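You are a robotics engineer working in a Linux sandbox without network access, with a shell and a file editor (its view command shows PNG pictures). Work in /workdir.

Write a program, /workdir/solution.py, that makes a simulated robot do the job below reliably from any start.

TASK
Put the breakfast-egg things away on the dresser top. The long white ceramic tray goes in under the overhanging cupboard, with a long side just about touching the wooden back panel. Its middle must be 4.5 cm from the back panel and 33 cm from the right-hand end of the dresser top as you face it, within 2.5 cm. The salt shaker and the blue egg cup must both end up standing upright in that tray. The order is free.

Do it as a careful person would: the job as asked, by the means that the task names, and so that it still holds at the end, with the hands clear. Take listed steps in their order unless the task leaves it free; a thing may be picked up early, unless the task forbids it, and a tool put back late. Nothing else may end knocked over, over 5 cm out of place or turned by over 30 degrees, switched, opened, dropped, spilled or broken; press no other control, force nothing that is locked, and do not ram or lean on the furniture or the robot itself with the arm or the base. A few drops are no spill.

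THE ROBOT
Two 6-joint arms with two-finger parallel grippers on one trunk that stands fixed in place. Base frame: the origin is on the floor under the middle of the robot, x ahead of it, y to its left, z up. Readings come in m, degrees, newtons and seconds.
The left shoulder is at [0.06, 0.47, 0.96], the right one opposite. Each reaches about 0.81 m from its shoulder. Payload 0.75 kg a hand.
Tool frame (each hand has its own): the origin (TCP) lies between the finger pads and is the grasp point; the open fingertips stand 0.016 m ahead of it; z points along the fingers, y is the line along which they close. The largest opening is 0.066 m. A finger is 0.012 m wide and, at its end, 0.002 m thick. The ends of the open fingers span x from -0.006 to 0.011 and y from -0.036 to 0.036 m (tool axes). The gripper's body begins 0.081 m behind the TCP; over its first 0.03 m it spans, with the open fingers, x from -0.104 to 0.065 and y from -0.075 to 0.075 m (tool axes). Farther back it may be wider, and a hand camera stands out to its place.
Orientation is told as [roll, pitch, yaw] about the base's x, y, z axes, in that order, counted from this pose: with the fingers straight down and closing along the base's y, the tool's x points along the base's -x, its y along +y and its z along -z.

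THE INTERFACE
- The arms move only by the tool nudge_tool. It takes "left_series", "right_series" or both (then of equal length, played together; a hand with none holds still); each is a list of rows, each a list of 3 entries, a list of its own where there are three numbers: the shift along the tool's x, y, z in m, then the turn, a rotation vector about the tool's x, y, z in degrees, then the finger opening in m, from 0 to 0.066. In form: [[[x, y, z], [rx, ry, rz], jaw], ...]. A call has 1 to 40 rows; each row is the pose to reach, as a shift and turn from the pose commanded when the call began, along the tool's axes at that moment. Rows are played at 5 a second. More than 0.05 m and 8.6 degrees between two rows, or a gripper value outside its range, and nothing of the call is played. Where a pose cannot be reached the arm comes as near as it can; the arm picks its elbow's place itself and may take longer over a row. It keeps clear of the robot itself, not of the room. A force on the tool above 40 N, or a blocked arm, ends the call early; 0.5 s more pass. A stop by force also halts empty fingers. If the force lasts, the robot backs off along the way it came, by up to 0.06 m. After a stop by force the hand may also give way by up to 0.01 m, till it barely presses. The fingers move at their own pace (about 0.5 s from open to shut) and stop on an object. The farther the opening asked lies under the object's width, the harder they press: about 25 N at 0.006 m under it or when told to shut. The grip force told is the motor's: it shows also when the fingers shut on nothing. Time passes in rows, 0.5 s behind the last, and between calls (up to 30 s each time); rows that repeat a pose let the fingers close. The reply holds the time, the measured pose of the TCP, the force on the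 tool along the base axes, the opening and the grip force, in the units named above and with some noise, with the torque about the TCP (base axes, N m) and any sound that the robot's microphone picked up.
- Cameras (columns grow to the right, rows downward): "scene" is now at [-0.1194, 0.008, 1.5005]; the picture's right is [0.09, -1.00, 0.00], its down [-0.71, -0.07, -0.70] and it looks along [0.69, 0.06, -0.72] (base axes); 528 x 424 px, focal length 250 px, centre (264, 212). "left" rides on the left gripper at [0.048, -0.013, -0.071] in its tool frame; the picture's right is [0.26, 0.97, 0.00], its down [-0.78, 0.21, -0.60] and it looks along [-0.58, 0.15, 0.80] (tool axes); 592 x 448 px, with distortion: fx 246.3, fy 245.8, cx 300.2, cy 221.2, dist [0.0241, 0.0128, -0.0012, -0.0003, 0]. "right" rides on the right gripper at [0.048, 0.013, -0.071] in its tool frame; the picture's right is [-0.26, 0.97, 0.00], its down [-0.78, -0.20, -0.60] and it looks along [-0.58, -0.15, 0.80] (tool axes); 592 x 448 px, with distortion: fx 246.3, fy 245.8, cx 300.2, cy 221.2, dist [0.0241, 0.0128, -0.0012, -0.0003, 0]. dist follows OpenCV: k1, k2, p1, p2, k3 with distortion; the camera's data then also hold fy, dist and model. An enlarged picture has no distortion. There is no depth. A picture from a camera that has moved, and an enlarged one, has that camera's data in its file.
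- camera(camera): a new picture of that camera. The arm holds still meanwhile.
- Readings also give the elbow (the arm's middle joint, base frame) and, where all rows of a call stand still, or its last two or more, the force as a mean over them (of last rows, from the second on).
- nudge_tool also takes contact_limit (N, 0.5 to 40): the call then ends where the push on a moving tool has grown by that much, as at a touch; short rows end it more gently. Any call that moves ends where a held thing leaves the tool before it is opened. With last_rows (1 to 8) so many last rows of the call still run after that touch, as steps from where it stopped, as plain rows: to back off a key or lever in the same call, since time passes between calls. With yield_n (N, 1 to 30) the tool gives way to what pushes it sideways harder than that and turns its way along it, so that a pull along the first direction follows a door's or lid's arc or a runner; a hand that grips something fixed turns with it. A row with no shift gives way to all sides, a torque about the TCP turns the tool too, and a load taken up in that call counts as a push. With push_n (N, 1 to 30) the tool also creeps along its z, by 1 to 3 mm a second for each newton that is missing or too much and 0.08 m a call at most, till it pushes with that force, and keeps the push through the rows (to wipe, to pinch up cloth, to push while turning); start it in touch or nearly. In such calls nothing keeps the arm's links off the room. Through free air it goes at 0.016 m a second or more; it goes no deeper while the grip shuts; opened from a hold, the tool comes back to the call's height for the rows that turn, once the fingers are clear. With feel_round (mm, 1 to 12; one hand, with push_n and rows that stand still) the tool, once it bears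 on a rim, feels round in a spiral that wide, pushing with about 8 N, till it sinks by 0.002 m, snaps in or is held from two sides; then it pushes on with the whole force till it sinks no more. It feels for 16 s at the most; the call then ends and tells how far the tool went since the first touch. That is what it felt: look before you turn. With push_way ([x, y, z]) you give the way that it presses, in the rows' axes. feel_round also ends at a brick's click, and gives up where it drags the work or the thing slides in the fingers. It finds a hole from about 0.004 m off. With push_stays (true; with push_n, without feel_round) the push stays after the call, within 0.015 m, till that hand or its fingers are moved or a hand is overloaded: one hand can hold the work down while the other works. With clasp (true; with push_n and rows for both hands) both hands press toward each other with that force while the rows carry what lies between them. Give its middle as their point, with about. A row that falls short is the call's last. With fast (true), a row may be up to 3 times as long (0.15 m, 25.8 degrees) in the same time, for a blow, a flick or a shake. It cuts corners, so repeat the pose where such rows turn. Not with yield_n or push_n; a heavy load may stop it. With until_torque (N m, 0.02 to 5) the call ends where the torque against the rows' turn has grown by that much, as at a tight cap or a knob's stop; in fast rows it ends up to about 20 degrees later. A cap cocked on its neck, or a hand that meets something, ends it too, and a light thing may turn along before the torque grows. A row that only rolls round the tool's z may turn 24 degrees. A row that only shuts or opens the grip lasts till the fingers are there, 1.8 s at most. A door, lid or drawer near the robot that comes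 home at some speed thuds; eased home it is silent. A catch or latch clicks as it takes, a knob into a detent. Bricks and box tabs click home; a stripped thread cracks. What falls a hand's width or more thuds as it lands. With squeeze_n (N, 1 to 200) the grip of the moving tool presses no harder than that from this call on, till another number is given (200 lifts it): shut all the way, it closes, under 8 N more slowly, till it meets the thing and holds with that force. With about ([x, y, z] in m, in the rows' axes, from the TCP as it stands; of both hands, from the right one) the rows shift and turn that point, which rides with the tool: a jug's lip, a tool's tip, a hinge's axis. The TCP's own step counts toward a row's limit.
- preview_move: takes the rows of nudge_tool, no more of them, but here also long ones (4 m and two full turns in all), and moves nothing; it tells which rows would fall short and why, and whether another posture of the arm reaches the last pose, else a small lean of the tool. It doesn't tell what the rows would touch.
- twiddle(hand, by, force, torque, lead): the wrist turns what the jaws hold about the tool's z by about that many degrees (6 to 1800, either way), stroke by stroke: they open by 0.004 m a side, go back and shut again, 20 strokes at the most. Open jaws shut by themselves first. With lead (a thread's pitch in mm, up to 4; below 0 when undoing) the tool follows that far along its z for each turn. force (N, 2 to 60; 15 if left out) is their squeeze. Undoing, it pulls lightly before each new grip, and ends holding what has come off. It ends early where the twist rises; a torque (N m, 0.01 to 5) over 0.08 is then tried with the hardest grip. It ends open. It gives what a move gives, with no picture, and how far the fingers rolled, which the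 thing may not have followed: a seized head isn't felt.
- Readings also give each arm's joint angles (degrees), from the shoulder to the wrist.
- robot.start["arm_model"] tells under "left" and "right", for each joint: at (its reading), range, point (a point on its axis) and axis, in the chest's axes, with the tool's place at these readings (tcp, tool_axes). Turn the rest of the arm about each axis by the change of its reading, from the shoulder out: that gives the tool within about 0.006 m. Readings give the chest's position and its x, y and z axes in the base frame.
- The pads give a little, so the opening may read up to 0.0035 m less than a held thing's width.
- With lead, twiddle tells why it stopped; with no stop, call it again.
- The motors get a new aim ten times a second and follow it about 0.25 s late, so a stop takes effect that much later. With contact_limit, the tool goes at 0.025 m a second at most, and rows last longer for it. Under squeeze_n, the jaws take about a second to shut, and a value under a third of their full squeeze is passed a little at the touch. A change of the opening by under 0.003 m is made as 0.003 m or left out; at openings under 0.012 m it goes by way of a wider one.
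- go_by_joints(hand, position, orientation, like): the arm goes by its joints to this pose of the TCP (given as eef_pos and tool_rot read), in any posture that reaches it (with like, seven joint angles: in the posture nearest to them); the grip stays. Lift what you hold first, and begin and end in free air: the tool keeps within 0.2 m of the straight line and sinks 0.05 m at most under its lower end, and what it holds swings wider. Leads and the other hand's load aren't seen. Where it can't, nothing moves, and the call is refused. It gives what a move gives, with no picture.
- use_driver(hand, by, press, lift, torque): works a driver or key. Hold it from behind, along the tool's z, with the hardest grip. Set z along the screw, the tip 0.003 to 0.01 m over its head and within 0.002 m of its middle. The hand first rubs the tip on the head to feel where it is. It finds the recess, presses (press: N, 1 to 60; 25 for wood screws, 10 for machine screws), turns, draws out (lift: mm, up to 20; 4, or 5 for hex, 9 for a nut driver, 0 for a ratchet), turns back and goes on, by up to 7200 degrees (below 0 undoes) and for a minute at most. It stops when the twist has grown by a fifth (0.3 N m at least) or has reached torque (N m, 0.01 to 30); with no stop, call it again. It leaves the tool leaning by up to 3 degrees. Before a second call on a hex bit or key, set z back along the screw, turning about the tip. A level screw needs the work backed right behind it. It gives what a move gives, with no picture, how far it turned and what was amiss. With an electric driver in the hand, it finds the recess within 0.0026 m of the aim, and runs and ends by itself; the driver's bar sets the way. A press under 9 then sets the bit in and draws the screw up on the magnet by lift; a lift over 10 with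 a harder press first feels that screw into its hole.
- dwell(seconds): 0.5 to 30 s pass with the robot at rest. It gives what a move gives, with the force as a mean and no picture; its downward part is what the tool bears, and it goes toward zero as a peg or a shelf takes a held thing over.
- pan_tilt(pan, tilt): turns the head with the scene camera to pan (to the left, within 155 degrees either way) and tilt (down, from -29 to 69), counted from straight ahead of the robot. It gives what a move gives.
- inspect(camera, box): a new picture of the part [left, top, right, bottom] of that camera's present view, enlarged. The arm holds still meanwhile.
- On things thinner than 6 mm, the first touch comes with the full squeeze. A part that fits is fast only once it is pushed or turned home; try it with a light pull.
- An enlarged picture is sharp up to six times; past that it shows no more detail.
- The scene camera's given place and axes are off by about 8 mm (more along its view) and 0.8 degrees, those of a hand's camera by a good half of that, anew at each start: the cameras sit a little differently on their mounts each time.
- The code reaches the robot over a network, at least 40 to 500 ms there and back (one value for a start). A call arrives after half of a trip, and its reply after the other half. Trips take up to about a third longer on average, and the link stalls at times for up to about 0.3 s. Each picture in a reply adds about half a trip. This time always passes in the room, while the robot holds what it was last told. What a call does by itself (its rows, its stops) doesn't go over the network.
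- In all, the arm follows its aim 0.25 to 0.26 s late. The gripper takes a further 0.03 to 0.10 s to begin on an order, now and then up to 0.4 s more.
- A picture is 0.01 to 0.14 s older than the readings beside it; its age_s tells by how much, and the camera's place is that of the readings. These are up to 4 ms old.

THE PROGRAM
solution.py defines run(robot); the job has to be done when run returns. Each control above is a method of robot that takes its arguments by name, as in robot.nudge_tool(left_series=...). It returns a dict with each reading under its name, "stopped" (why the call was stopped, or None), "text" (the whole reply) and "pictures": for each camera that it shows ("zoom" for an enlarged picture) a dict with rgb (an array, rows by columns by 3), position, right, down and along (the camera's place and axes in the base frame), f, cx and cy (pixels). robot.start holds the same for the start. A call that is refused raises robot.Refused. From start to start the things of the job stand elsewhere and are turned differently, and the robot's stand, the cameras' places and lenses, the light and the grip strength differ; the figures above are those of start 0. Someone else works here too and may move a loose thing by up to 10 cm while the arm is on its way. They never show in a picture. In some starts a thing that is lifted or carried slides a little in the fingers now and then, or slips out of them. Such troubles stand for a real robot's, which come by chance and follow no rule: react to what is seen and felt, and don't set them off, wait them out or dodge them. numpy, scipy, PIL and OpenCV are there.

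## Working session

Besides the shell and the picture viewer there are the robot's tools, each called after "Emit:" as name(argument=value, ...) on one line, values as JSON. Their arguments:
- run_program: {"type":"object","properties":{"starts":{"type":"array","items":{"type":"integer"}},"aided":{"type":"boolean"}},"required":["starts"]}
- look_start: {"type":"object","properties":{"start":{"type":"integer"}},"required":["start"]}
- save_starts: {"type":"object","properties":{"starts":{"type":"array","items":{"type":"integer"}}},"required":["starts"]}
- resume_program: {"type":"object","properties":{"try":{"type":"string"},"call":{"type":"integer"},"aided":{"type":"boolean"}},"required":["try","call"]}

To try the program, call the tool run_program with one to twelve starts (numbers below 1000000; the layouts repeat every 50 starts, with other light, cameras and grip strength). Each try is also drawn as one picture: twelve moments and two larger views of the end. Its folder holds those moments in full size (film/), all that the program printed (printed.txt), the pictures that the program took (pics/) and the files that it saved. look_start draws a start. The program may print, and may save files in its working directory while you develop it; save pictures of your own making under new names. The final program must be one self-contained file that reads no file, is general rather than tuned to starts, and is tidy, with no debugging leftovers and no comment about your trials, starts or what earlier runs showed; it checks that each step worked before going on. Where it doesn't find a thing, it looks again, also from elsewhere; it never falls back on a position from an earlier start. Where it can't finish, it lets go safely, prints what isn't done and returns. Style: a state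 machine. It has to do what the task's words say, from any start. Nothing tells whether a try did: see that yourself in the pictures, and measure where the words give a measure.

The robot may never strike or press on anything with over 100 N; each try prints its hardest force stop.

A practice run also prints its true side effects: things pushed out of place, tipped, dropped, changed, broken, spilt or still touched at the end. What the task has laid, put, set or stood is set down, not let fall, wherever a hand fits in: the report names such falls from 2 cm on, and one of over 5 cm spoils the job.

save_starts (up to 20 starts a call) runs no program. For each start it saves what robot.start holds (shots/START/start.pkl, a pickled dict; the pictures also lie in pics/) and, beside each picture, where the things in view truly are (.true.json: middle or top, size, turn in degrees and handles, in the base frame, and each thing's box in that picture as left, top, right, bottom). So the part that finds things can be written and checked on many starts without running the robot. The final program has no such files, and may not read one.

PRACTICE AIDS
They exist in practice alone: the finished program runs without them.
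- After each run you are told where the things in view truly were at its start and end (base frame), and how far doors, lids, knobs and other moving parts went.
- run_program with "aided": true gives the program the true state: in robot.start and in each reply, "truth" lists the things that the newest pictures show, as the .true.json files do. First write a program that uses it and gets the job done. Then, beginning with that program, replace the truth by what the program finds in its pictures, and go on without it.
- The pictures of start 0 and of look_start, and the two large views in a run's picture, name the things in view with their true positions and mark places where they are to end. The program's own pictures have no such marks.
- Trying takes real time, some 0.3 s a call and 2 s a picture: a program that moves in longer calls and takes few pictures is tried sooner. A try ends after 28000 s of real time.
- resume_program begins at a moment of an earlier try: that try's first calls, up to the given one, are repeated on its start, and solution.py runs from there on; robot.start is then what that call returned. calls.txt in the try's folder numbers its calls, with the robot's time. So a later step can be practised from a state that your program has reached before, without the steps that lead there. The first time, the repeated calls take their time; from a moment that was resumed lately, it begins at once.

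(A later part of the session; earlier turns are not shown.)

```bash
cd /workdir; python res.py 025; grep -n -B14 -A6 "SETBACK" runs/025_start25/dev.txt | cut -c1-200; echo ------; grep -n -B12 -A22 "SETBACK" runs/025_start22/dev.txt | cut -c1-200
```

```text
start20 egg/l42 REJECTED SETBACK egg/l58 sal/l58 tra/l40 | q t0.72 s0.42 c0.08 h0.38 cal0.57 chi13 F24 | tray(-45.5,328.3,0.6) sal(0,-61) egg(5,23) 172.8
start21 sal/l58 egg/r34 tra/l40 | q t0.59 s0.43 c0.53 h0.34 cal0.56 chi8 F33 | tray(-45.0,328.3,-0.1) sal(-2,25) egg(7,-57) 164.5
start22 sal/l50 SETBACK tra/l45 egg/r50 sal/r44 tra/l40 | q t0.67 s0.37 c0.61 h0.39 cal0.48 chi3 F32 | tray(-45.5,330.1,0.1) sal(-2,-53) egg(2,30) 382.4
start23 sal/l50 egg/r42 tra/l40 | q t0.72 s0.44 c0.53 h0.38 cal0.62 chi4 F32 | tray(-45.3,331.7,0.3) sal(-2,26) egg(1,-56) 154.6
start24 sal/l58 egg/l34 tra/l40 | q t0.70 s0.42 c0.52 h0.35 cal0.61 chi2 F27 | tray(-46.3,330.1,0.9) sal(3,22) egg(6,-57) 162.4
start25 tra/l45 REJECTED SETBACK sal/l42 egg/r42 CONFIRM egg/r42 tra/l40 | q t0.28 s0.47 c0.54 h0.47 cal0.48 chi17 F32 | tray(-46.7,330.1,0.5) sal(2,22) egg(5,-55) 198.9
start26 sal/r27 egg/r42 tra/l40 | q t0.64 s0.36 c0.45 h0.32 cal0.55 chi6 F32 | tray(-45.9,330.4,1.1) sal(1,25) egg(1,-54) 163.7
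start27 sal/l50 egg/r50 tra/l40 | q t0.72 s0.37 c0.56 h0.37 cal0.54 chi4 F33 | tray(-46.3,330.2,0.2) sal(0,26) egg(6,-53) 154.3
14-  10.1   = salt shaker [-334.6 160.2 44.0] tilt0 yaw0.9
15-  10.1   = egg cup [-198.7 104.8 26.0] tilt0 yaw0.9
16-  10.1 CHOOSE
17-  10.1   PLAN tray/l p45 az-91>-91 n2 [537.0 23.0 890.0] c1.0 cpu19
18-  10.1 APPROACH
19-  40.2   move l [552.8 216.0 1015.0] err [-0.4 1.6 0.8] rot0.5 bend52 F [-22.4, 3.4, -4.5]
20-  40.2   #11 align tray q0.83 s0.78 chi8.7 [23.2 -1.6 1.0] rot5.1
21-  40.2   #12 moved_things tray q0.85 s1.00 at [591.8 112.2 890.0] d [0.4 -0.1 -0.0] tilt0 yaw-1.0
22-  40.2   #12 moved_things shaker q0.46 s1.00 at [451.3 -75.6 889.9] d [0.6 -0.2 -0.1] tilt1 yaw0.0
23-  40.2   #12 moved_things cup q0.72 s1.00 at [586.1 -133.2 890.1] d [0.5 -0.1 0.1] tilt0 yaw-0.0
24-  42.7   move l [552.8 216.0 1015.0] err [0.7 0.1 -1.8] rot0.3 bend59 F [22.4, -4.1, 2.5]
25-  42.7   #13 align tray q0.82 s0.79 chi2.8 [-1.8 -4.0 -0.4] rot1.0
26-  46.3   move l [551.9 159.9 958.9] err [3.0 -0.8 -1.1] rot0.2 bend59 F [-9.9, 4.3, 1.8]
27-  46.3   #14 align tray q0.28 s0.52 chi16.7 REJECTED
28:  46.3 SETBACK the hand does not see the tray where it was
29-  46.3 RECOVER
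30-  50.9   move l [555.7 216.5 1015.0] err [1.0 0.5 -1.1] rot0.5 bend58 F [2.4, -2.2, -6.6]
31-  57.3   move l [260.0 520.0 1080.0] err [-0.2 -1.3 -1.3] rot0.2 bend109 F [3.6, -0.3, -8.4]
32-  57.3 SURVEY
33-  57.3   #15 locate tray q0.17 s1.00 at [584.8 102.1 889.9] d [-6.6 -10.2 -0.1] tilt0 yaw0.2
34-  57.3   #17 locate tray q0.86 s1.00 at [549.1 66.7 889.9] d [-0.4 -0.2 -0.1] tilt0 yaw-0.4
------
25-  36.6   #13 align shaker q0.42 s1.00 chi0.0 [0.1 0.5 -0.0] rot0.2
26-  36.6   #14 moved_things tray q0.77 s0.05 at [549.6 109.9 890.0] d [4.1 4.5 0.0] tilt0 yaw1.0
27-  36.6   #14 moved_things cup q0.75 s1.00 at [479.0 -150.3 890.1] d [-0.8 0.0 0.1] tilt2 yaw-0.0
28-  42.0   move l [359.4 -79.2 940.0] err [1.3 -0.4 -1.2] rot0.2 bend63 F [-8.8, 18.1, 0.8]
29-  42.0   #15 align shaker q0.43 s1.00 chi0.8 [-0.9 1.0 -0.5] rot0.6
30-  42.0   #16 moved_things tray q0.85 s0.47 at [546.7 104.6 890.0] d [1.2 -0.8 -0.0] tilt0 yaw1.0
31-  42.0   #16 moved_things cup q0.74 s0.86 at [478.9 -150.5 890.1] d [-0.9 -0.1 0.1] tilt2 yaw0.0
32-  42.0 GRIP
33-  47.5   #17 in_hand q0.42 gap37.2 tcp in item [1.7 -0.2 48.1] swing -0.1
34-  47.5 CARRY
35-  51.4 REPLY nudge_tool stopped in row 6 (left hand): the held thing left the tool; the commanded pose is now the measured one []
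36-  52.6   move l [366.6 -73.4 974.1] err [-0.3 -0.4 -4.0] rot0.5 bend59 F [0.3, -0.7, 2.6]
37:  52.6 SETBACK the left arm was stopped in row 6 (left hand): the held thing left the tool; the commanded pose is now the measured one
38-  52.6 RECOVER
39-  57.3   move l [347.7 -40.5 1015.0] err [0.6 1.1 0.8] rot0.3 bend66 F [10.9, -18.2, 0.5]
40-  63.1   move l [260.0 520.0 1080.0] err [-3.0 1.3 1.1] rot0.9 bend107 F [-5.7, -4.0, -9.1]
41-  63.1 SURVEY
42-  63.1   #18 locate tray q0.85 s1.00 at [545.4 105.4 890.0] d [0.0 0.0 -0.0] tilt0 yaw0.1
43-  63.1   #19 locate shaker q0.10 s1.00 at [365.5 -100.8 890.0] d [6.1 -21.6 -0.0] tilt1 yaw-0.0
44-  63.1   #21 locate shaker q0.17 s1.00 at [514.8 27.1 890.1] d [-0.7 4.7 -0.0] tilt1 yaw0.0
45-  63.1   #22 locate shaker q0.24 s0.24 at [460.4 -145.5 889.9] d [-2.0 1.1 0.0] tilt2 yaw-0.0
46-  63.1   #23 locate shaker q0.14 s1.00 at [539.6 173.4 895.1] d [-5.0 -1.5 -0.1] tilt2 yaw-0.0
47-  63.1   #24 locate shaker q0.46 s1.00 at [375.6 -92.3 911.8] d [1.4 0.6 -2.0] tilt92 yaw75.3
48-  63.1   #25 locate shaker q0.32 s1.00 at [420.5 -165.2 905.9] d [1.1 0.7 -0.7] tilt84 yaw118.5
49-  63.1   #26 locate shaker q0.24 s1.00 at [546.6 177.7 900.9] d [-6.4 -6.2 -6.1] tilt46 yaw-142.3
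50-  63.1   #28 locate shaker q0.14 s1.00 at [517.7 27.2 890.0] d [4.5 4.2 -0.1] tilt1 yaw0.0
51-  63.1   #29 locate shaker q0.25 s0.25 at [472.6 -149.4 890.0] d [-0.0 -0.2 0.0] tilt2 yaw-0.0
52-  63.1   #30 locate shaker q0.10 s1.00 at [538.6 76.0 895.1] d [4.4 -8.4 -0.1] tilt1 yaw-0.0
53-  63.1   #31 locate shaker q0.45 s1.00 at [375.5 -92.4 912.0] d [0.8 0.5 -2.1] tilt92 yaw59.9
54-  63.1   #32 locate shaker q0.32 s1.00 at [420.4 -165.5 905.4] d [0.0 0.1 -0.6] tilt84 yaw95.1
55-  63.1   #33 locate shaker q0.33 s1.00 at [418.8 -139.5 889.6] d [9.1 1.1 -14.4] tilt65 yaw113.1
56-  63.1   #34 locate cup q0.71 s1.00 at [479.4 -150.2 890.0] d [-0.3 0.1 0.0] tilt1 yaw-0.0
57-  63.1   = tray [-221.7 322.3 12.5] tilt0 yaw0.0
58-  63.1   = salt shaker [-369.7 86.9 20.6] tilt92 yaw120.3
59-  63.1   = egg cup [-287.7 66.7 26.0] tilt0 yaw-0.1
```

View /workdir/runs/025_start22/film.png

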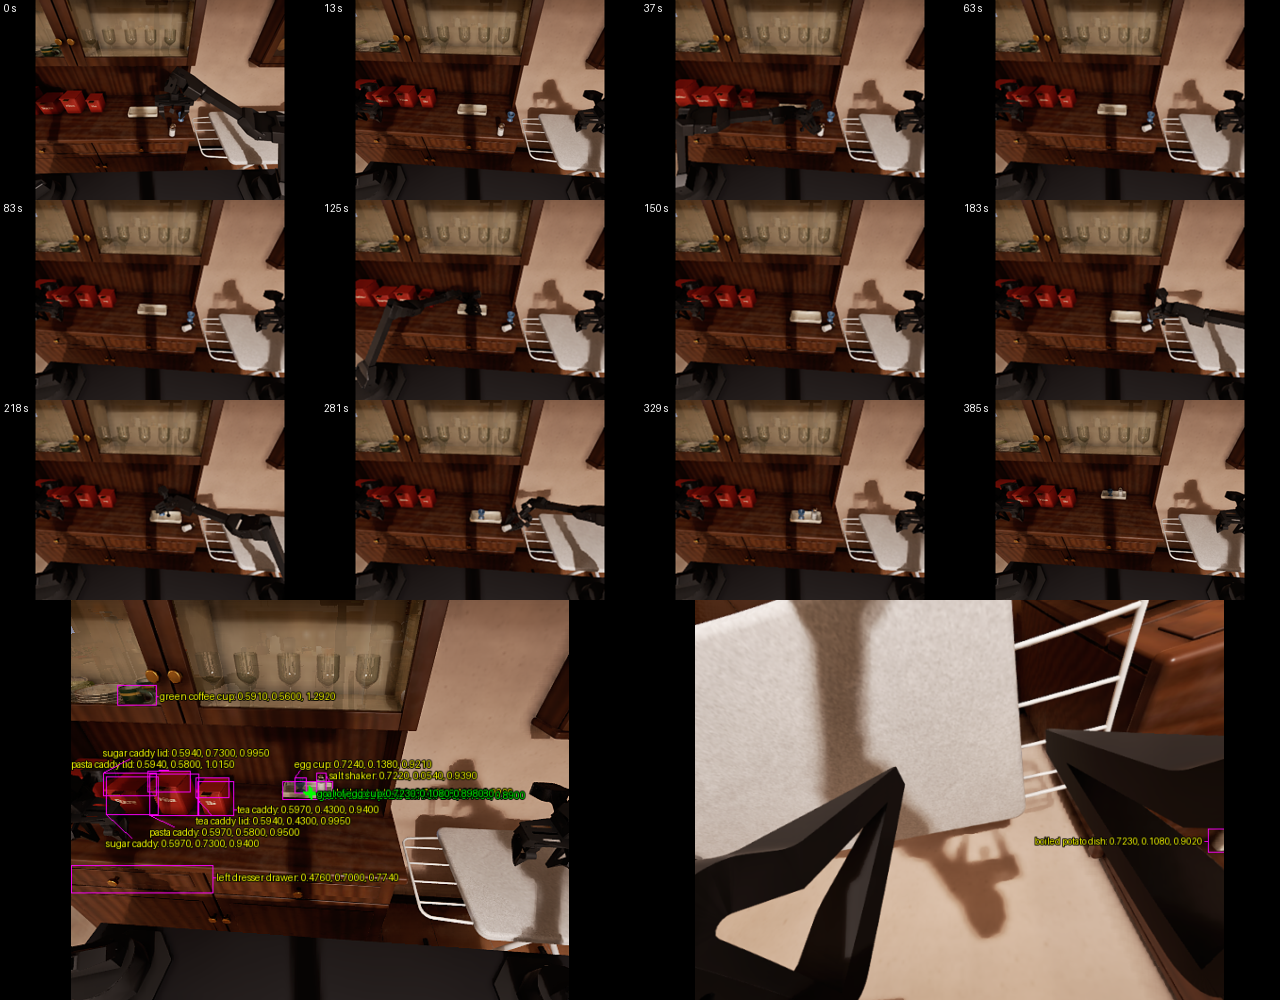

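Emit:
run_program(starts=[28,29,30,31,32,33,34,35,36,37])

```text
start 28: the program ran to its end; ended at 173 s after 113 calls; force stops 0; side effects: none; picture: runs/026_start28/film.png
truly, at the start (base frame, m): boiled potato dish middle [0.489, 0.032, 0.902], turned 0.0 degrees; dresser top top [0.536, 0.4, 0.89], turned -90.0 degrees; salt shaker middle [0.382, -0.025, 0.934], turned 71.0 degrees; egg cup middle [0.544, -0.139, 0.916], turned 154.0 degrees; right dresser drawer middle [0.476, 0.1, 0.774], slid to 0.0 (shut 0.0, open 0.272); wine glass middle [0.598, 0.032, 1.334], turned -77.0 degrees; wine glass middle [0.601, 0.132, 1.334], turned -103.0 degrees; wine glass middle [0.602, -0.068, 1.334], turned -81.0 degrees; wine glass middle [0.601, 0.242, 1.334], turned -104.0 degrees
truly, at the end (base frame, m): boiled potato dish middle [0.723, 0.11, 0.902], turned 0.0 degrees; dresser top top [0.536, 0.4, 0.89], turned -90.0 degrees; salt shaker middle [0.725, 0.136, 0.939], turned 84.0 degrees; egg cup middle [0.723, 0.054, 0.921], turned 176.0 degrees; pasta caddy lid middle [0.647, 0.528, 1.015], turned to -0.0 degrees (shut 0.0, open 100.0); green coffee cup middle [0.592, 0.56, 1.292], turned -91.0 degrees; left dresser drawer middle [0.476, 0.7, 0.774], slid to 0.0 (shut 0.0, open 0.272); pasta caddy middle [0.65, 0.528, 0.95], turned -90.0 degrees; tea caddy lid middle [0.647, 0.378, 0.995], turned to -0.0 degrees (shut 0.0, open 100.0); sugar caddy lid middle [0.648, 0.678, 0.995], turned to -0.0 degrees (shut 0.0, open 100.0)
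truly, parts that move: right dresser drawer slides from 0 (shut) to 272 (open) mm: 0 at the start, 0 to 0 on the way, 0 at the end; pasta caddy lid turns from 0 (shut) to 100 (open) degrees: -0 at the start, -0 to -0 on the way, -0 at the end; left dresser drawer slides from 0 (shut) to 272 (open) mm: 0 at the start, 0 to 0 on the way, 0 at the end; tea caddy lid turns from 0 (shut) to 100 (open) degrees: -0 at the start, -0 to -0 on the way, -0 at the end; sugar caddy lid turns from 0 (shut) to 100 (open) degrees: -0 at the start, -0 to -0 on the way, -0 at the end
The tray is in its place, with the salt shaker and the egg cup standing in it.

start 29: the program ran to its end; ended at 208 s after 134 calls; force stops 0; side effects: none; picture: runs/026_start29/film.png
truly, at the start (base frame, m): boiled potato dish middle [0.449, 0.172, 0.902], turned 0.0 degrees; dresser top top [0.536, 0.4, 0.89], turned -90.0 degrees; salt shaker middle [0.475, -0.08, 0.934], turned -25.0 degrees; egg cup middle [0.557, -0.151, 0.916], turned -121.0 degrees; wine glass middle [0.601, 0.132, 1.334], turned -103.0 degrees; wine glass middle [0.601, 0.242, 1.334], turned -104.0 degrees; wine glass middle [0.598, 0.032, 1.334], turned -77.0 degrees; wine glass middle [0.598, 0.34, 1.334], turned -95.0 degrees; wine glass middle [0.602, -0.068, 1.334], turned -81.0 degrees; right dresser drawer middle [0.476, 0.1, 0.774], slid to 0.0 (shut 0.0, open 0.272); tea caddy lid middle [0.647, 0.393, 0.995], turned to -0.0 degrees (shut 0.0, open 100.0)
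truly, at the end (base frame, m): boiled potato dish middle [0.722, 0.107, 0.902], turned 1.0 degrees; dresser top top [0.536, 0.4, 0.89], turned -90.0 degrees; salt shaker middle [0.722, 0.131, 0.939], turned 24.0 degrees; egg cup middle [0.724, 0.052, 0.921], turned -70.0 degrees; pasta caddy lid middle [0.647, 0.543, 1.015], turned to -0.0 degrees (shut 0.0, open 100.0); green coffee cup middle [0.592, 0.56, 1.292], turned -91.0 degrees; left dresser drawer middle [0.476, 0.7, 0.774], slid to 0.0 (shut 0.0, open 0.272); pasta caddy middle [0.65, 0.543, 0.95], turned -90.0 degrees; tea caddy lid middle [0.647, 0.393, 0.995], turned to -0.0 degrees (shut 0.0, open 100.0); sugar caddy lid middle [0.648, 0.693, 0.995], turned to -0.0 degrees (shut 0.0, open 100.0); tea caddy middle [0.65, 0.393, 0.94], turned -90.0 degrees
truly, parts that move: right dresser drawer slides from 0 (shut) to 272 (open) mm: 0 at the start, 0 to 0 on the way, 0 at the end; tea caddy lid turns from 0 (shut) to 100 (open) degrees: -0 at the start, -0 to -0 on the way, -0 at the end; pasta caddy lid turns from 0 (shut) to 100 (open) degrees: -0 at the start, -0 to -0 on the way, -0 at the end; left dresser drawer slides from 0 (shut) to 272 (open) mm: 0 at the start, 0 to 0 on the way, 0 at the end; sugar caddy lid turns from 0 (shut) to 100 (open) degrees: -0 at the start, -0 to -0 on the way, -0 at the end
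APPROACH: the hand does not see the egg cup where it was
The tray is in its place, with the salt shaker and the egg cup standing in it.

start 30: the program ran to its end; ended at 151 s after 118 calls; force stops 0; side effects: none; picture: runs/026_start30/film.png
truly, at the start (base frame, m): boiled potato dish middle [0.469, 0.194, 0.902], turned 0.0 degrees; dresser top top [0.536, 0.45, 0.89], turned -90.0 degrees; salt shaker middle [0.5, -0.018, 0.934], turned -10.0 degrees; egg cup middle [0.359, -0.076, 0.916], turned 171.0 degrees; right dresser drawer middle [0.476, 0.15, 0.774], slid to 0.0 (shut 0.0, open 0.272); wine glass middle [0.601, 0.182, 1.334], turned -103.0 degrees; wine glass middle [0.602, -0.018, 1.334], turned -81.0 degrees; wine glass middle [0.601, 0.292, 1.334], turned -104.0 degrees; wine glass middle [0.598, 0.082, 1.334], turned -77.0 degrees; wine glass middle [0.598, 0.39, 1.334], turned -95.0 degrees
truly, at the end (base frame, m): boiled potato dish middle [0.723, 0.155, 0.902], turned 1.0 degrees; dresser top top [0.536, 0.45, 0.89], turned -90.0 degrees; salt shaker middle [0.728, 0.097, 0.939], turned -17.0 degrees; egg cup middle [0.724, 0.179, 0.921], turned -157.0 degrees; tea caddy lid middle [0.647, 0.506, 0.995], turned to -0.0 degrees (shut 0.0, open 100.0); green coffee cup middle [0.592, 0.61, 1.292], turned -91.0 degrees; tea caddy middle [0.65, 0.506, 0.94], turned -90.0 degrees; pasta caddy lid middle [0.647, 0.656, 1.015], turned to -0.0 degrees (shut 0.0, open 100.0); pasta caddy middle [0.65, 0.656, 0.95], turned -90.0 degrees; wine glass middle [0.598, 0.39, 1.334], turned -95.0 degrees; left dresser drawer middle [0.476, 0.75, 0.774], slid to 0.0 (shut 0.0, open 0.272)
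truly, parts that move: right dresser drawer slides from 0 (shut) to 272 (open) mm: 0 at the start, 0 to 0 on the way, 0 at the end; tea caddy lid turns from 0 (shut) to 100 (open) degrees: -0 at the start, -0 to -0 on the way, -0 at the end; pasta caddy lid turns from 0 (shut) to 100 (open) degrees: -0 at the start, -0 to -0 on the way, -0 at the end; left dresser drawer slides from 0 (shut) to 272 (open) mm: 0 at the start, 0 to 0 on the way, 0 at the end
The tray is in its place, with the salt shaker and the egg cup standing in it.

start 31: the program ran to its end; ended at 148 s after 125 calls; force stops 0; side effects: none; picture: runs/026_start31/film.png
truly, at the start (base frame, m): boiled potato dish middle [0.484, 0.096, 0.902], turned 0.0 degrees; dresser top top [0.536, 0.4, 0.89], turned -90.0 degrees; salt shaker middle [0.347, 0.004, 0.934], turned 163.0 degrees; egg cup middle [0.43, -0.135, 0.916], turned 110.0 degrees; right dresser drawer middle [0.476, 0.1, 0.774], slid to 0.0 (shut 0.0, open 0.272); wine glass middle [0.601, 0.242, 1.334], turned -104.0 degrees; wine glass middle [0.601, 0.132, 1.334], turned -103.0 degrees; wine glass middle [0.602, -0.068, 1.334], turned -81.0 degrees; wine glass middle [0.598, 0.34, 1.334], turned -95.0 degrees; wine glass middle [0.598, 0.032, 1.334], turned -77.0 degrees
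truly, at the end (base frame, m): boiled potato dish middle [0.723, 0.108, 0.902], turned 0.0 degrees; dresser top top [0.536, 0.4, 0.89], turned -90.0 degrees; salt shaker middle [0.723, 0.133, 0.939], turned -180.0 degrees; egg cup middle [0.725, 0.054, 0.921], turned 120.0 degrees; green coffee cup middle [0.592, 0.56, 1.292], turned -91.0 degrees; left dresser drawer middle [0.476, 0.7, 0.774], slid to 0.0 (shut 0.0, open 0.272); pasta caddy lid middle [0.686, 0.58, 1.015], turned to -0.0 degrees (shut 0.0, open 100.0); tea caddy lid middle [0.686, 0.43, 0.995], turned to -0.0 degrees (shut 0.0, open 100.0); saucer middle [0.634, 0.699, 1.274], turned -93.0 degrees; pasta caddy middle [0.689, 0.58, 0.95], turned -90.0 degrees; saucer middle [0.634, 0.699, 1.281], turned -93.0 degrees; saucer middle [0.634, 0.699, 1.288], turned -93.0 degrees
truly, parts that move: right dresser drawer slides from 0 (shut) to 272 (open) mm: 0 at the start, 0 to 0 on the way, 0 at the end; left dresser drawer slides from 0 (shut) to 272 (open) mm: 0 at the start, 0 to 0 on the way, 0 at the end; tea caddy lid turns from 0 (shut) to 100 (open) degrees: -0 at the start, -0 to -0 on the way, -0 at the end; pasta caddy lid turns from 0 (shut) to 100 (open) degrees: -0 at the start, -0 to -0 on the way, -0 at the end
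The tray is in its place, with the salt shaker and the egg cup standing in it.

start 32: the program ran to its end; ended at 358 s after 201 calls; force stops 0; side effects: none; picture: runs/026_start32/film.png
truly, at the start (base frame, m): boiled potato dish middle [0.619, 0.162, 0.902], turned 0.0 degrees; dresser top top [0.536, 0.4, 0.89], turned -90.0 degrees; salt shaker middle [0.404, 0.0, 0.934], turned 109.0 degrees; egg cup middle [0.57, -0.155, 0.916], turned -13.0 degrees; left dresser drawer middle [0.476, 0.7, 0.774], slid to 0.0 (shut 0.0, open 0.272); saucer middle [0.634, 0.699, 1.274], turned -93.0 degrees; saucer middle [0.634, 0.699, 1.281], turned -93.0 degrees; sugar caddy lid middle [0.683, 0.73, 0.995], turned to -0.0 degrees (shut 0.0, open 100.0); saucer middle [0.634, 0.699, 1.288], turned -93.0 degrees; saucer middle [0.634, 0.699, 1.295], turned -93.0 degrees; green coffee cup middle [0.591, 0.56, 1.292], turned -91.0 degrees; wine glass middle [0.602, -0.068, 1.334], turned -81.0 degrees; flour caddy lid middle [0.684, 0.88, 1.045], turned to -0.0 degrees (shut 0.0, open 100.0); right dresser drawer middle [0.476, 0.1, 0.774], slid to 0.0 (shut 0.0, open 0.272); wine glass middle [0.598, 0.032, 1.334], turned -77.0 degrees; sugar caddy middle [0.686, 0.73, 0.94], turned -90.0 degrees
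truly, at the end (base frame, m): boiled potato dish middle [0.723, 0.109, 0.902], turned 0.0 degrees; dresser top top [0.536, 0.4, 0.89], turned -90.0 degrees; salt shaker middle [0.724, 0.133, 0.939], turned 121.0 degrees; egg cup middle [0.722, 0.053, 0.921], turned 39.0 degrees; green coffee cup middle [0.591, 0.56, 1.292], turned -91.0 degrees; left dresser drawer middle [0.476, 0.7, 0.774], slid to 0.0 (shut 0.0, open 0.272); pasta caddy lid middle [0.683, 0.58, 1.015], turned to -0.0 degrees (shut 0.0, open 100.0); tea caddy lid middle [0.683, 0.43, 0.995], turned to -0.0 degrees (shut 0.0, open 100.0); pasta caddy middle [0.686, 0.58, 0.95], turned -90.0 degrees; saucer middle [0.634, 0.699, 1.274], turned -93.0 degrees; saucer middle [0.634, 0.699, 1.281], turned -93.0 degrees
truly, parts that move: left dresser drawer slides from 0 (shut) to 272 (open) mm: 0 at the start, 0 to 0 on the way, 0 at the end; sugar caddy lid turns from 0 (shut) to 100 (open) degrees: -0 at the start, -0 to -0 on the way, -0 at the end; flour caddy lid turns from 0 (shut) to 100 (open) degrees: -0 at the start, -0 to -0 on the way, -0 at the end; right dresser drawer slides from 0 (shut) to 272 (open) mm: 0 at the start, 0 to 0 on the way, 0 at the end; pasta caddy lid turns from 0 (shut) to 100 (open) degrees: -0 at the start, -0 to -0 on the way, -0 at the end; tea caddy lid turns from 0 (shut) to 100 (open) degrees: -0 at the start, -0 to -0 on the way, -0 at the end
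APPROACH: the hand does not see the salt shaker where it was
The salt shaker has slid in the fingers.
CARRY: the left arm was stopped in row 5 (left hand): the held thing left the tool; the commanded pose is now the measured one
The salt shaker has slid in the fingers.
The tray is in its place, with the salt shaker and the egg cup standing in it.

start 33: the program ran to its end; ended at 147 s after 121 calls; force stops 0; side effects: none; picture: runs/026_start33/film.png
truly, at the start (base frame, m): boiled potato dish middle [0.376, 0.102, 0.902], turned 0.0 degrees; dresser top top [0.536, 0.4, 0.89], turned -90.0 degrees; salt shaker middle [0.454, -0.095, 0.934], turned 20.0 degrees; egg cup middle [0.537, -0.097, 0.916], turned -91.0 degrees; right dresser drawer middle [0.476, 0.1, 0.774], slid to 0.0 (shut 0.0, open 0.272); wine glass middle [0.602, -0.068, 1.334], turned -81.0 degrees; wine glass middle [0.598, 0.032, 1.334], turned -77.0 degrees; wine glass middle [0.601, 0.133, 1.334], turned -103.0 degrees; wine glass middle [0.601, 0.242, 1.334], turned -104.0 degrees
truly, at the end (base frame, m): boiled potato dish middle [0.723, 0.11, 0.902], turned 0.0 degrees; dresser top top [0.536, 0.4, 0.89], turned -90.0 degrees; salt shaker middle [0.721, 0.134, 0.939], turned 53.0 degrees; egg cup middle [0.726, 0.056, 0.921], turned -85.0 degrees; pasta caddy lid middle [0.647, 0.527, 1.015], turned to -0.0 degrees (shut 0.0, open 100.0); green coffee cup middle [0.591, 0.56, 1.292], turned -91.0 degrees; pasta caddy middle [0.65, 0.527, 0.95], turned -90.0 degrees; tea caddy lid middle [0.647, 0.377, 0.995], turned to -0.0 degrees (shut 0.0, open 100.0); left dresser drawer middle [0.476, 0.7, 0.774], slid to 0.0 (shut 0.0, open 0.272); sugar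 caddy lid middle [0.647, 0.677, 0.995], turned to -0.0 degrees (shut 0.0, open 100.0); tea caddy middle [0.65, 0.377, 0.94], turned -90.0 degrees; sugar caddy middle [0.65, 0.677, 0.94], turned -90.0 degrees
truly, parts that move: right dresser drawer slides from 0 (shut) to 272 (open) mm: 0 at the start, 0 to 0 on the way, 0 at the end; pasta caddy lid turns from 0 (shut) to 100 (open) degrees: -0 at the start, -0 to -0 on the way, -0 at the end; left dresser drawer slides from 0 (shut) to 272 (open) mm: 0 at the start, 0 to 0 on the way, 0 at the end; tea caddy lid turns from 0 (shut) to 100 (open) degrees: -0 at the start, -0 to -0 on the way, -0 at the end; sugar caddy lid turns from 0 (shut) to 100 (open) degrees: -0 at the start, -0 to -0 on the way, -0 at the end
The tray is in its place, with the salt shaker and the egg cup standing in it.

start 34: the program ran to its end; ended at 187 s after 126 calls; force stops 0; side effects: none; picture: runs/026_start34/film.png
truly, at the start (base frame, m): boiled potato dish middle [0.401, 0.193, 0.902], turned 0.0 degrees; dresser top top [0.536, 0.4, 0.89], turned -90.0 degrees; salt shaker middle [0.457, -0.098, 0.934], turned -79.0 degrees; egg cup middle [0.534, -0.13, 0.916], turned 13.0 degrees; wine glass middle [0.601, 0.242, 1.334], turned -104.0 degrees; wine glass middle [0.601, 0.133, 1.334], turned -103.0 degrees; wine glass middle [0.598, 0.34, 1.334], turned -95.0 degrees; wine glass middle [0.598, 0.032, 1.334], turned -77.0 degrees; wine glass middle [0.602, -0.068, 1.334], turned -81.0 degrees; tea caddy lid middle [0.597, 0.43, 0.995], turned to -0.0 degrees (shut 0.0, open 100.0); right dresser drawer middle [0.476, 0.1, 0.774], slid to 0.0 (shut 0.0, open 0.272); tea caddy middle [0.6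, 0.43, 0.94], turned -90.0 degrees
truly, at the end (base frame, m): boiled potato dish middle [0.723, 0.104, 0.902], turned 0.0 degrees; dresser top top [0.536, 0.4, 0.89], turned -90.0 degrees; salt shaker middle [0.723, 0.127, 0.939], turned -84.0 degrees; egg cup middle [0.727, 0.051, 0.921], turned 41.0 degrees; pasta caddy lid middle [0.597, 0.58, 1.015], turned to -0.0 degrees (shut 0.0, open 100.0); tea caddy lid middle [0.597, 0.43, 0.995], turned to -0.0 degrees (shut 0.0, open 100.0); pasta caddy middle [0.6, 0.58, 0.95], turned -90.0 degrees; tea caddy middle [0.6, 0.43, 0.94], turned -90.0 degrees; green coffee cup middle [0.591, 0.56, 1.292], turned -91.0 degrees; sugar caddy lid middle [0.597, 0.73, 0.995], turned to -0.0 degrees (shut 0.0, open 100.0); left dresser drawer middle [0.476, 0.7, 0.774], slid to 0.0 (shut 0.0, open 0.272); sugar caddy middle [0.6, 0.73, 0.94], turned -90.0 degrees
truly, parts that move: tea caddy lid turns from 0 (shut) to 100 (open) degrees: -0 at the start, -0 to -0 on the way, -0 at the end; right dresser drawer slides from 0 (shut) to 272 (open) mm: 0 at the start, 0 to 0 on the way, 0 at the end; pasta caddy lid turns from 0 (shut) to 100 (open) degrees: -0 at the start, -0 to -0 on the way, -0 at the end; sugar caddy lid turns from 0 (shut) to 100 (open) degrees: -0 at the start, -0 to -0 on the way, -0 at the end; left dresser drawer slides from 0 (shut) to 272 (open) mm: 0 at the start, 0 to 0 on the way, 0 at the end
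The tray is in its place, with the salt shaker and the egg cup standing in it.

start 35: the program ran to its end; ended at 154 s after 110 calls; force stops 0; side effects: none; picture: runs/026_start35/film.png
truly, at the start (base frame, m): boiled potato dish middle [0.588, 0.054, 0.902], turned 0.0 degrees; dresser top top [0.536, 0.4, 0.89], turned -90.0 degrees; salt shaker middle [0.453, 0.078, 0.934], turned -179.0 degrees; egg cup middle [0.433, -0.119, 0.916], turned 40.0 degrees; wine glass middle [0.601, 0.132, 1.334], turned -103.0 degrees; wine glass middle [0.598, 0.032, 1.334], turned -77.0 degrees; right dresser drawer middle [0.476, 0.1, 0.774], slid to 0.0 (shut 0.0, open 0.272); wine glass middle [0.601, 0.242, 1.334], turned -104.0 degrees; wine glass middle [0.602, -0.068, 1.334], turned -81.0 degrees
truly, at the end (base frame, m): boiled potato dish middle [0.723, 0.11, 0.902], turned 0.0 degrees; dresser top top [0.536, 0.4, 0.89], turned -90.0 degrees; salt shaker middle [0.722, 0.052, 0.939], turned 167.0 degrees; egg cup middle [0.724, 0.135, 0.921], turned 77.0 degrees; green coffee cup middle [0.592, 0.56, 1.292], turned -91.0 degrees; left dresser drawer middle [0.476, 0.7, 0.774], slid to 0.0 (shut 0.0, open 0.272); pasta caddy lid middle [0.69, 0.58, 1.015], turned to -0.0 degrees (shut 0.0, open 100.0)
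truly, parts that move: right dresser drawer slides from 0 (shut) to 272 (open) mm: 0 at the start, 0 to 0 on the way, 0 at the end; left dresser drawer slides from 0 (shut) to 272 (open) mm: 0 at the start, 0 to 0 on the way, 0 at the end; pasta caddy lid turns from 0 (shut) to 100 (open) degrees: -0 at the start, -0 to -0 on the way, -0 at the end; tea caddy lid turns from 0 (shut) to 100 (open) degrees: -0 at the start, -0 to -0 on the way, -0 at the end
The tray is in its place, with the salt shaker and the egg cup standing in it.

start 36: the program ran to its end; ended at 180 s after 121 calls; force stops 0; side effects: none; picture: runs/026_start36/film.png
truly, at the start (base frame, m): boiled potato dish middle [0.538, 0.111, 0.902], turned 0.0 degrees; dresser top top [0.536, 0.4, 0.89], turned -90.0 degrees; salt shaker middle [0.351, -0.138, 0.934], turned -114.0 degrees; egg cup middle [0.556, -0.061, 0.916], turned -82.0 degrees; right dresser drawer middle [0.476, 0.1, 0.774], slid to 0.0 (shut 0.0, open 0.272); wine glass middle [0.601, 0.133, 1.334], turned -103.0 degrees; wine glass middle [0.601, 0.242, 1.334], turned -104.0 degrees; wine glass middle [0.602, -0.068, 1.334], turned -81.0 degrees; tea caddy lid middle [0.647, 0.382, 0.995], turned to -0.0 degrees (shut 0.0, open 100.0); wine glass middle [0.598, 0.032, 1.334], turned -77.0 degrees; wine glass middle [0.598, 0.34, 1.334], turned -95.0 degrees; tea caddy middle [0.65, 0.382, 0.94], turned -90.0 degrees
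truly, at the end (base frame, m): boiled potato dish middle [0.723, 0.108, 0.902], turned 0.0 degrees; dresser top top [0.536, 0.4, 0.89], turned -90.0 degrees; salt shaker middle [0.724, 0.132, 0.939], turned -100.0 degrees; egg cup middle [0.723, 0.053, 0.921], turned -60.0 degrees; green coffee cup middle [0.591, 0.56, 1.292], turned -91.0 degrees; pasta caddy lid middle [0.647, 0.532, 1.015], turned to -0.0 degrees (shut 0.0, open 100.0); left dresser drawer middle [0.476, 0.7, 0.774], slid to 0.0 (shut 0.0, open 0.272); pasta caddy middle [0.65, 0.532, 0.95], turned -90.0 degrees; tea caddy lid middle [0.647, 0.382, 0.995], turned to -0.0 degrees (shut 0.0, open 100.0); sugar caddy lid middle [0.647, 0.682, 0.995], turned to -0.0 degrees (shut 0.0, open 100.0)
truly, parts that move: right dresser drawer slides from 0 (shut) to 272 (open) mm: 0 at the start, 0 to 0 on the way, 0 at the end; tea caddy lid turns from 0 (shut) to 100 (open) degrees: -0 at the start, -0 to -0 on the way, -0 at the end; pasta caddy lid turns from 0 (shut) to 100 (open) degrees: -0 at the start, -0 to -0 on the way, -0 at the end; left dresser drawer slides from 0 (shut) to 272 (open) mm: 0 at the start, 0 to 0 on the way, 0 at the end; sugar caddy lid turns from 0 (shut) to 100 (open) degrees: -0 at the start, -0 to -0 on the way, -0 at the end
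The tray is in its place, with the salt shaker and the egg cup standing in it.

start 37: the program ran to its end; ended at 158 s after 122 calls; force stops 0; side effects: none; picture: runs/026_start37/film.png
truly, at the start (base frame, m): boiled potato dish middle [0.513, 0.233, 0.902], turned 0.0 degrees; dresser top top [0.536, 0.45, 0.89], turned -90.0 degrees; salt shaker middle [0.346, 0.067, 0.934], turned 79.0 degrees; egg cup middle [0.375, -0.086, 0.916], turned -100.0 degrees; tea caddy lid middle [0.647, 0.443, 0.995], turned to -0.0 degrees (shut 0.0, open 100.0); wine glass middle [0.601, 0.292, 1.334], turned -104.0 degrees; wine glass middle [0.598, 0.39, 1.334], turned -95.0 degrees; tea caddy middle [0.65, 0.443, 0.94], turned -90.0 degrees; right dresser drawer middle [0.476, 0.15, 0.774], slid to 0.0 (shut 0.0, open 0.272); wine glass middle [0.601, 0.182, 1.334], turned -103.0 degrees; wine glass middle [0.602, -0.018, 1.334], turned -81.0 degrees; wine glass middle [0.598, 0.082, 1.334], turned -77.0 degrees; pasta caddy lid middle [0.647, 0.593, 1.015], turned to -0.0 degrees (shut 0.0, open 100.0)
truly, at the end (base frame, m): boiled potato dish middle [0.722, 0.159, 0.902], turned 1.0 degrees; dresser top top [0.536, 0.45, 0.89], turned -90.0 degrees; salt shaker middle [0.725, 0.103, 0.939], turned 85.0 degrees; egg cup middle [0.724, 0.183, 0.921], turned -84.0 degrees; pasta caddy lid middle [0.647, 0.593, 1.015], turned to -0.0 degrees (shut 0.0, open 100.0); green coffee cup middle [0.592, 0.61, 1.292], turned -91.0 degrees; tea caddy lid middle [0.647, 0.443, 0.995], turned to -0.0 degrees (shut 0.0, open 100.0); pasta caddy middle [0.65, 0.593, 0.95], turned -90.0 degrees; left dresser drawer middle [0.476, 0.75, 0.774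], slid to 0.0 (shut 0.0, open 0.272); tea caddy middle [0.65, 0.443, 0.94], turned -90.0 degrees; sugar caddy lid middle [0.648, 0.743, 0.995], turned to -0.0 degrees (shut 0.0, open 100.0)
truly, parts that move: tea caddy lid turns from 0 (shut) to 100 (open) degrees: -0 at the start, -0 to -0 on the way, -0 at the end; right dresser drawer slides from 0 (shut) to 272 (open) mm: 0 at the start, 0 to 0 on the way, 0 at the end; pasta caddy lid turns from 0 (shut) to 100 (open) degrees: -0 at the start, -0 to -0 on the way, -0 at the end; left dresser drawer slides from 0 (shut) to 272 (open) mm: 0 at the start, 0 to 0 on the way, 0 at the end; sugar caddy lid turns from 0 (shut) to 100 (open) degrees: -0 at the start, -0 to -0 on the way, -0 at the end
The egg cup has slid in the fingers.
The tray is in its place, with the salt shaker and the egg cup standing in it.
```

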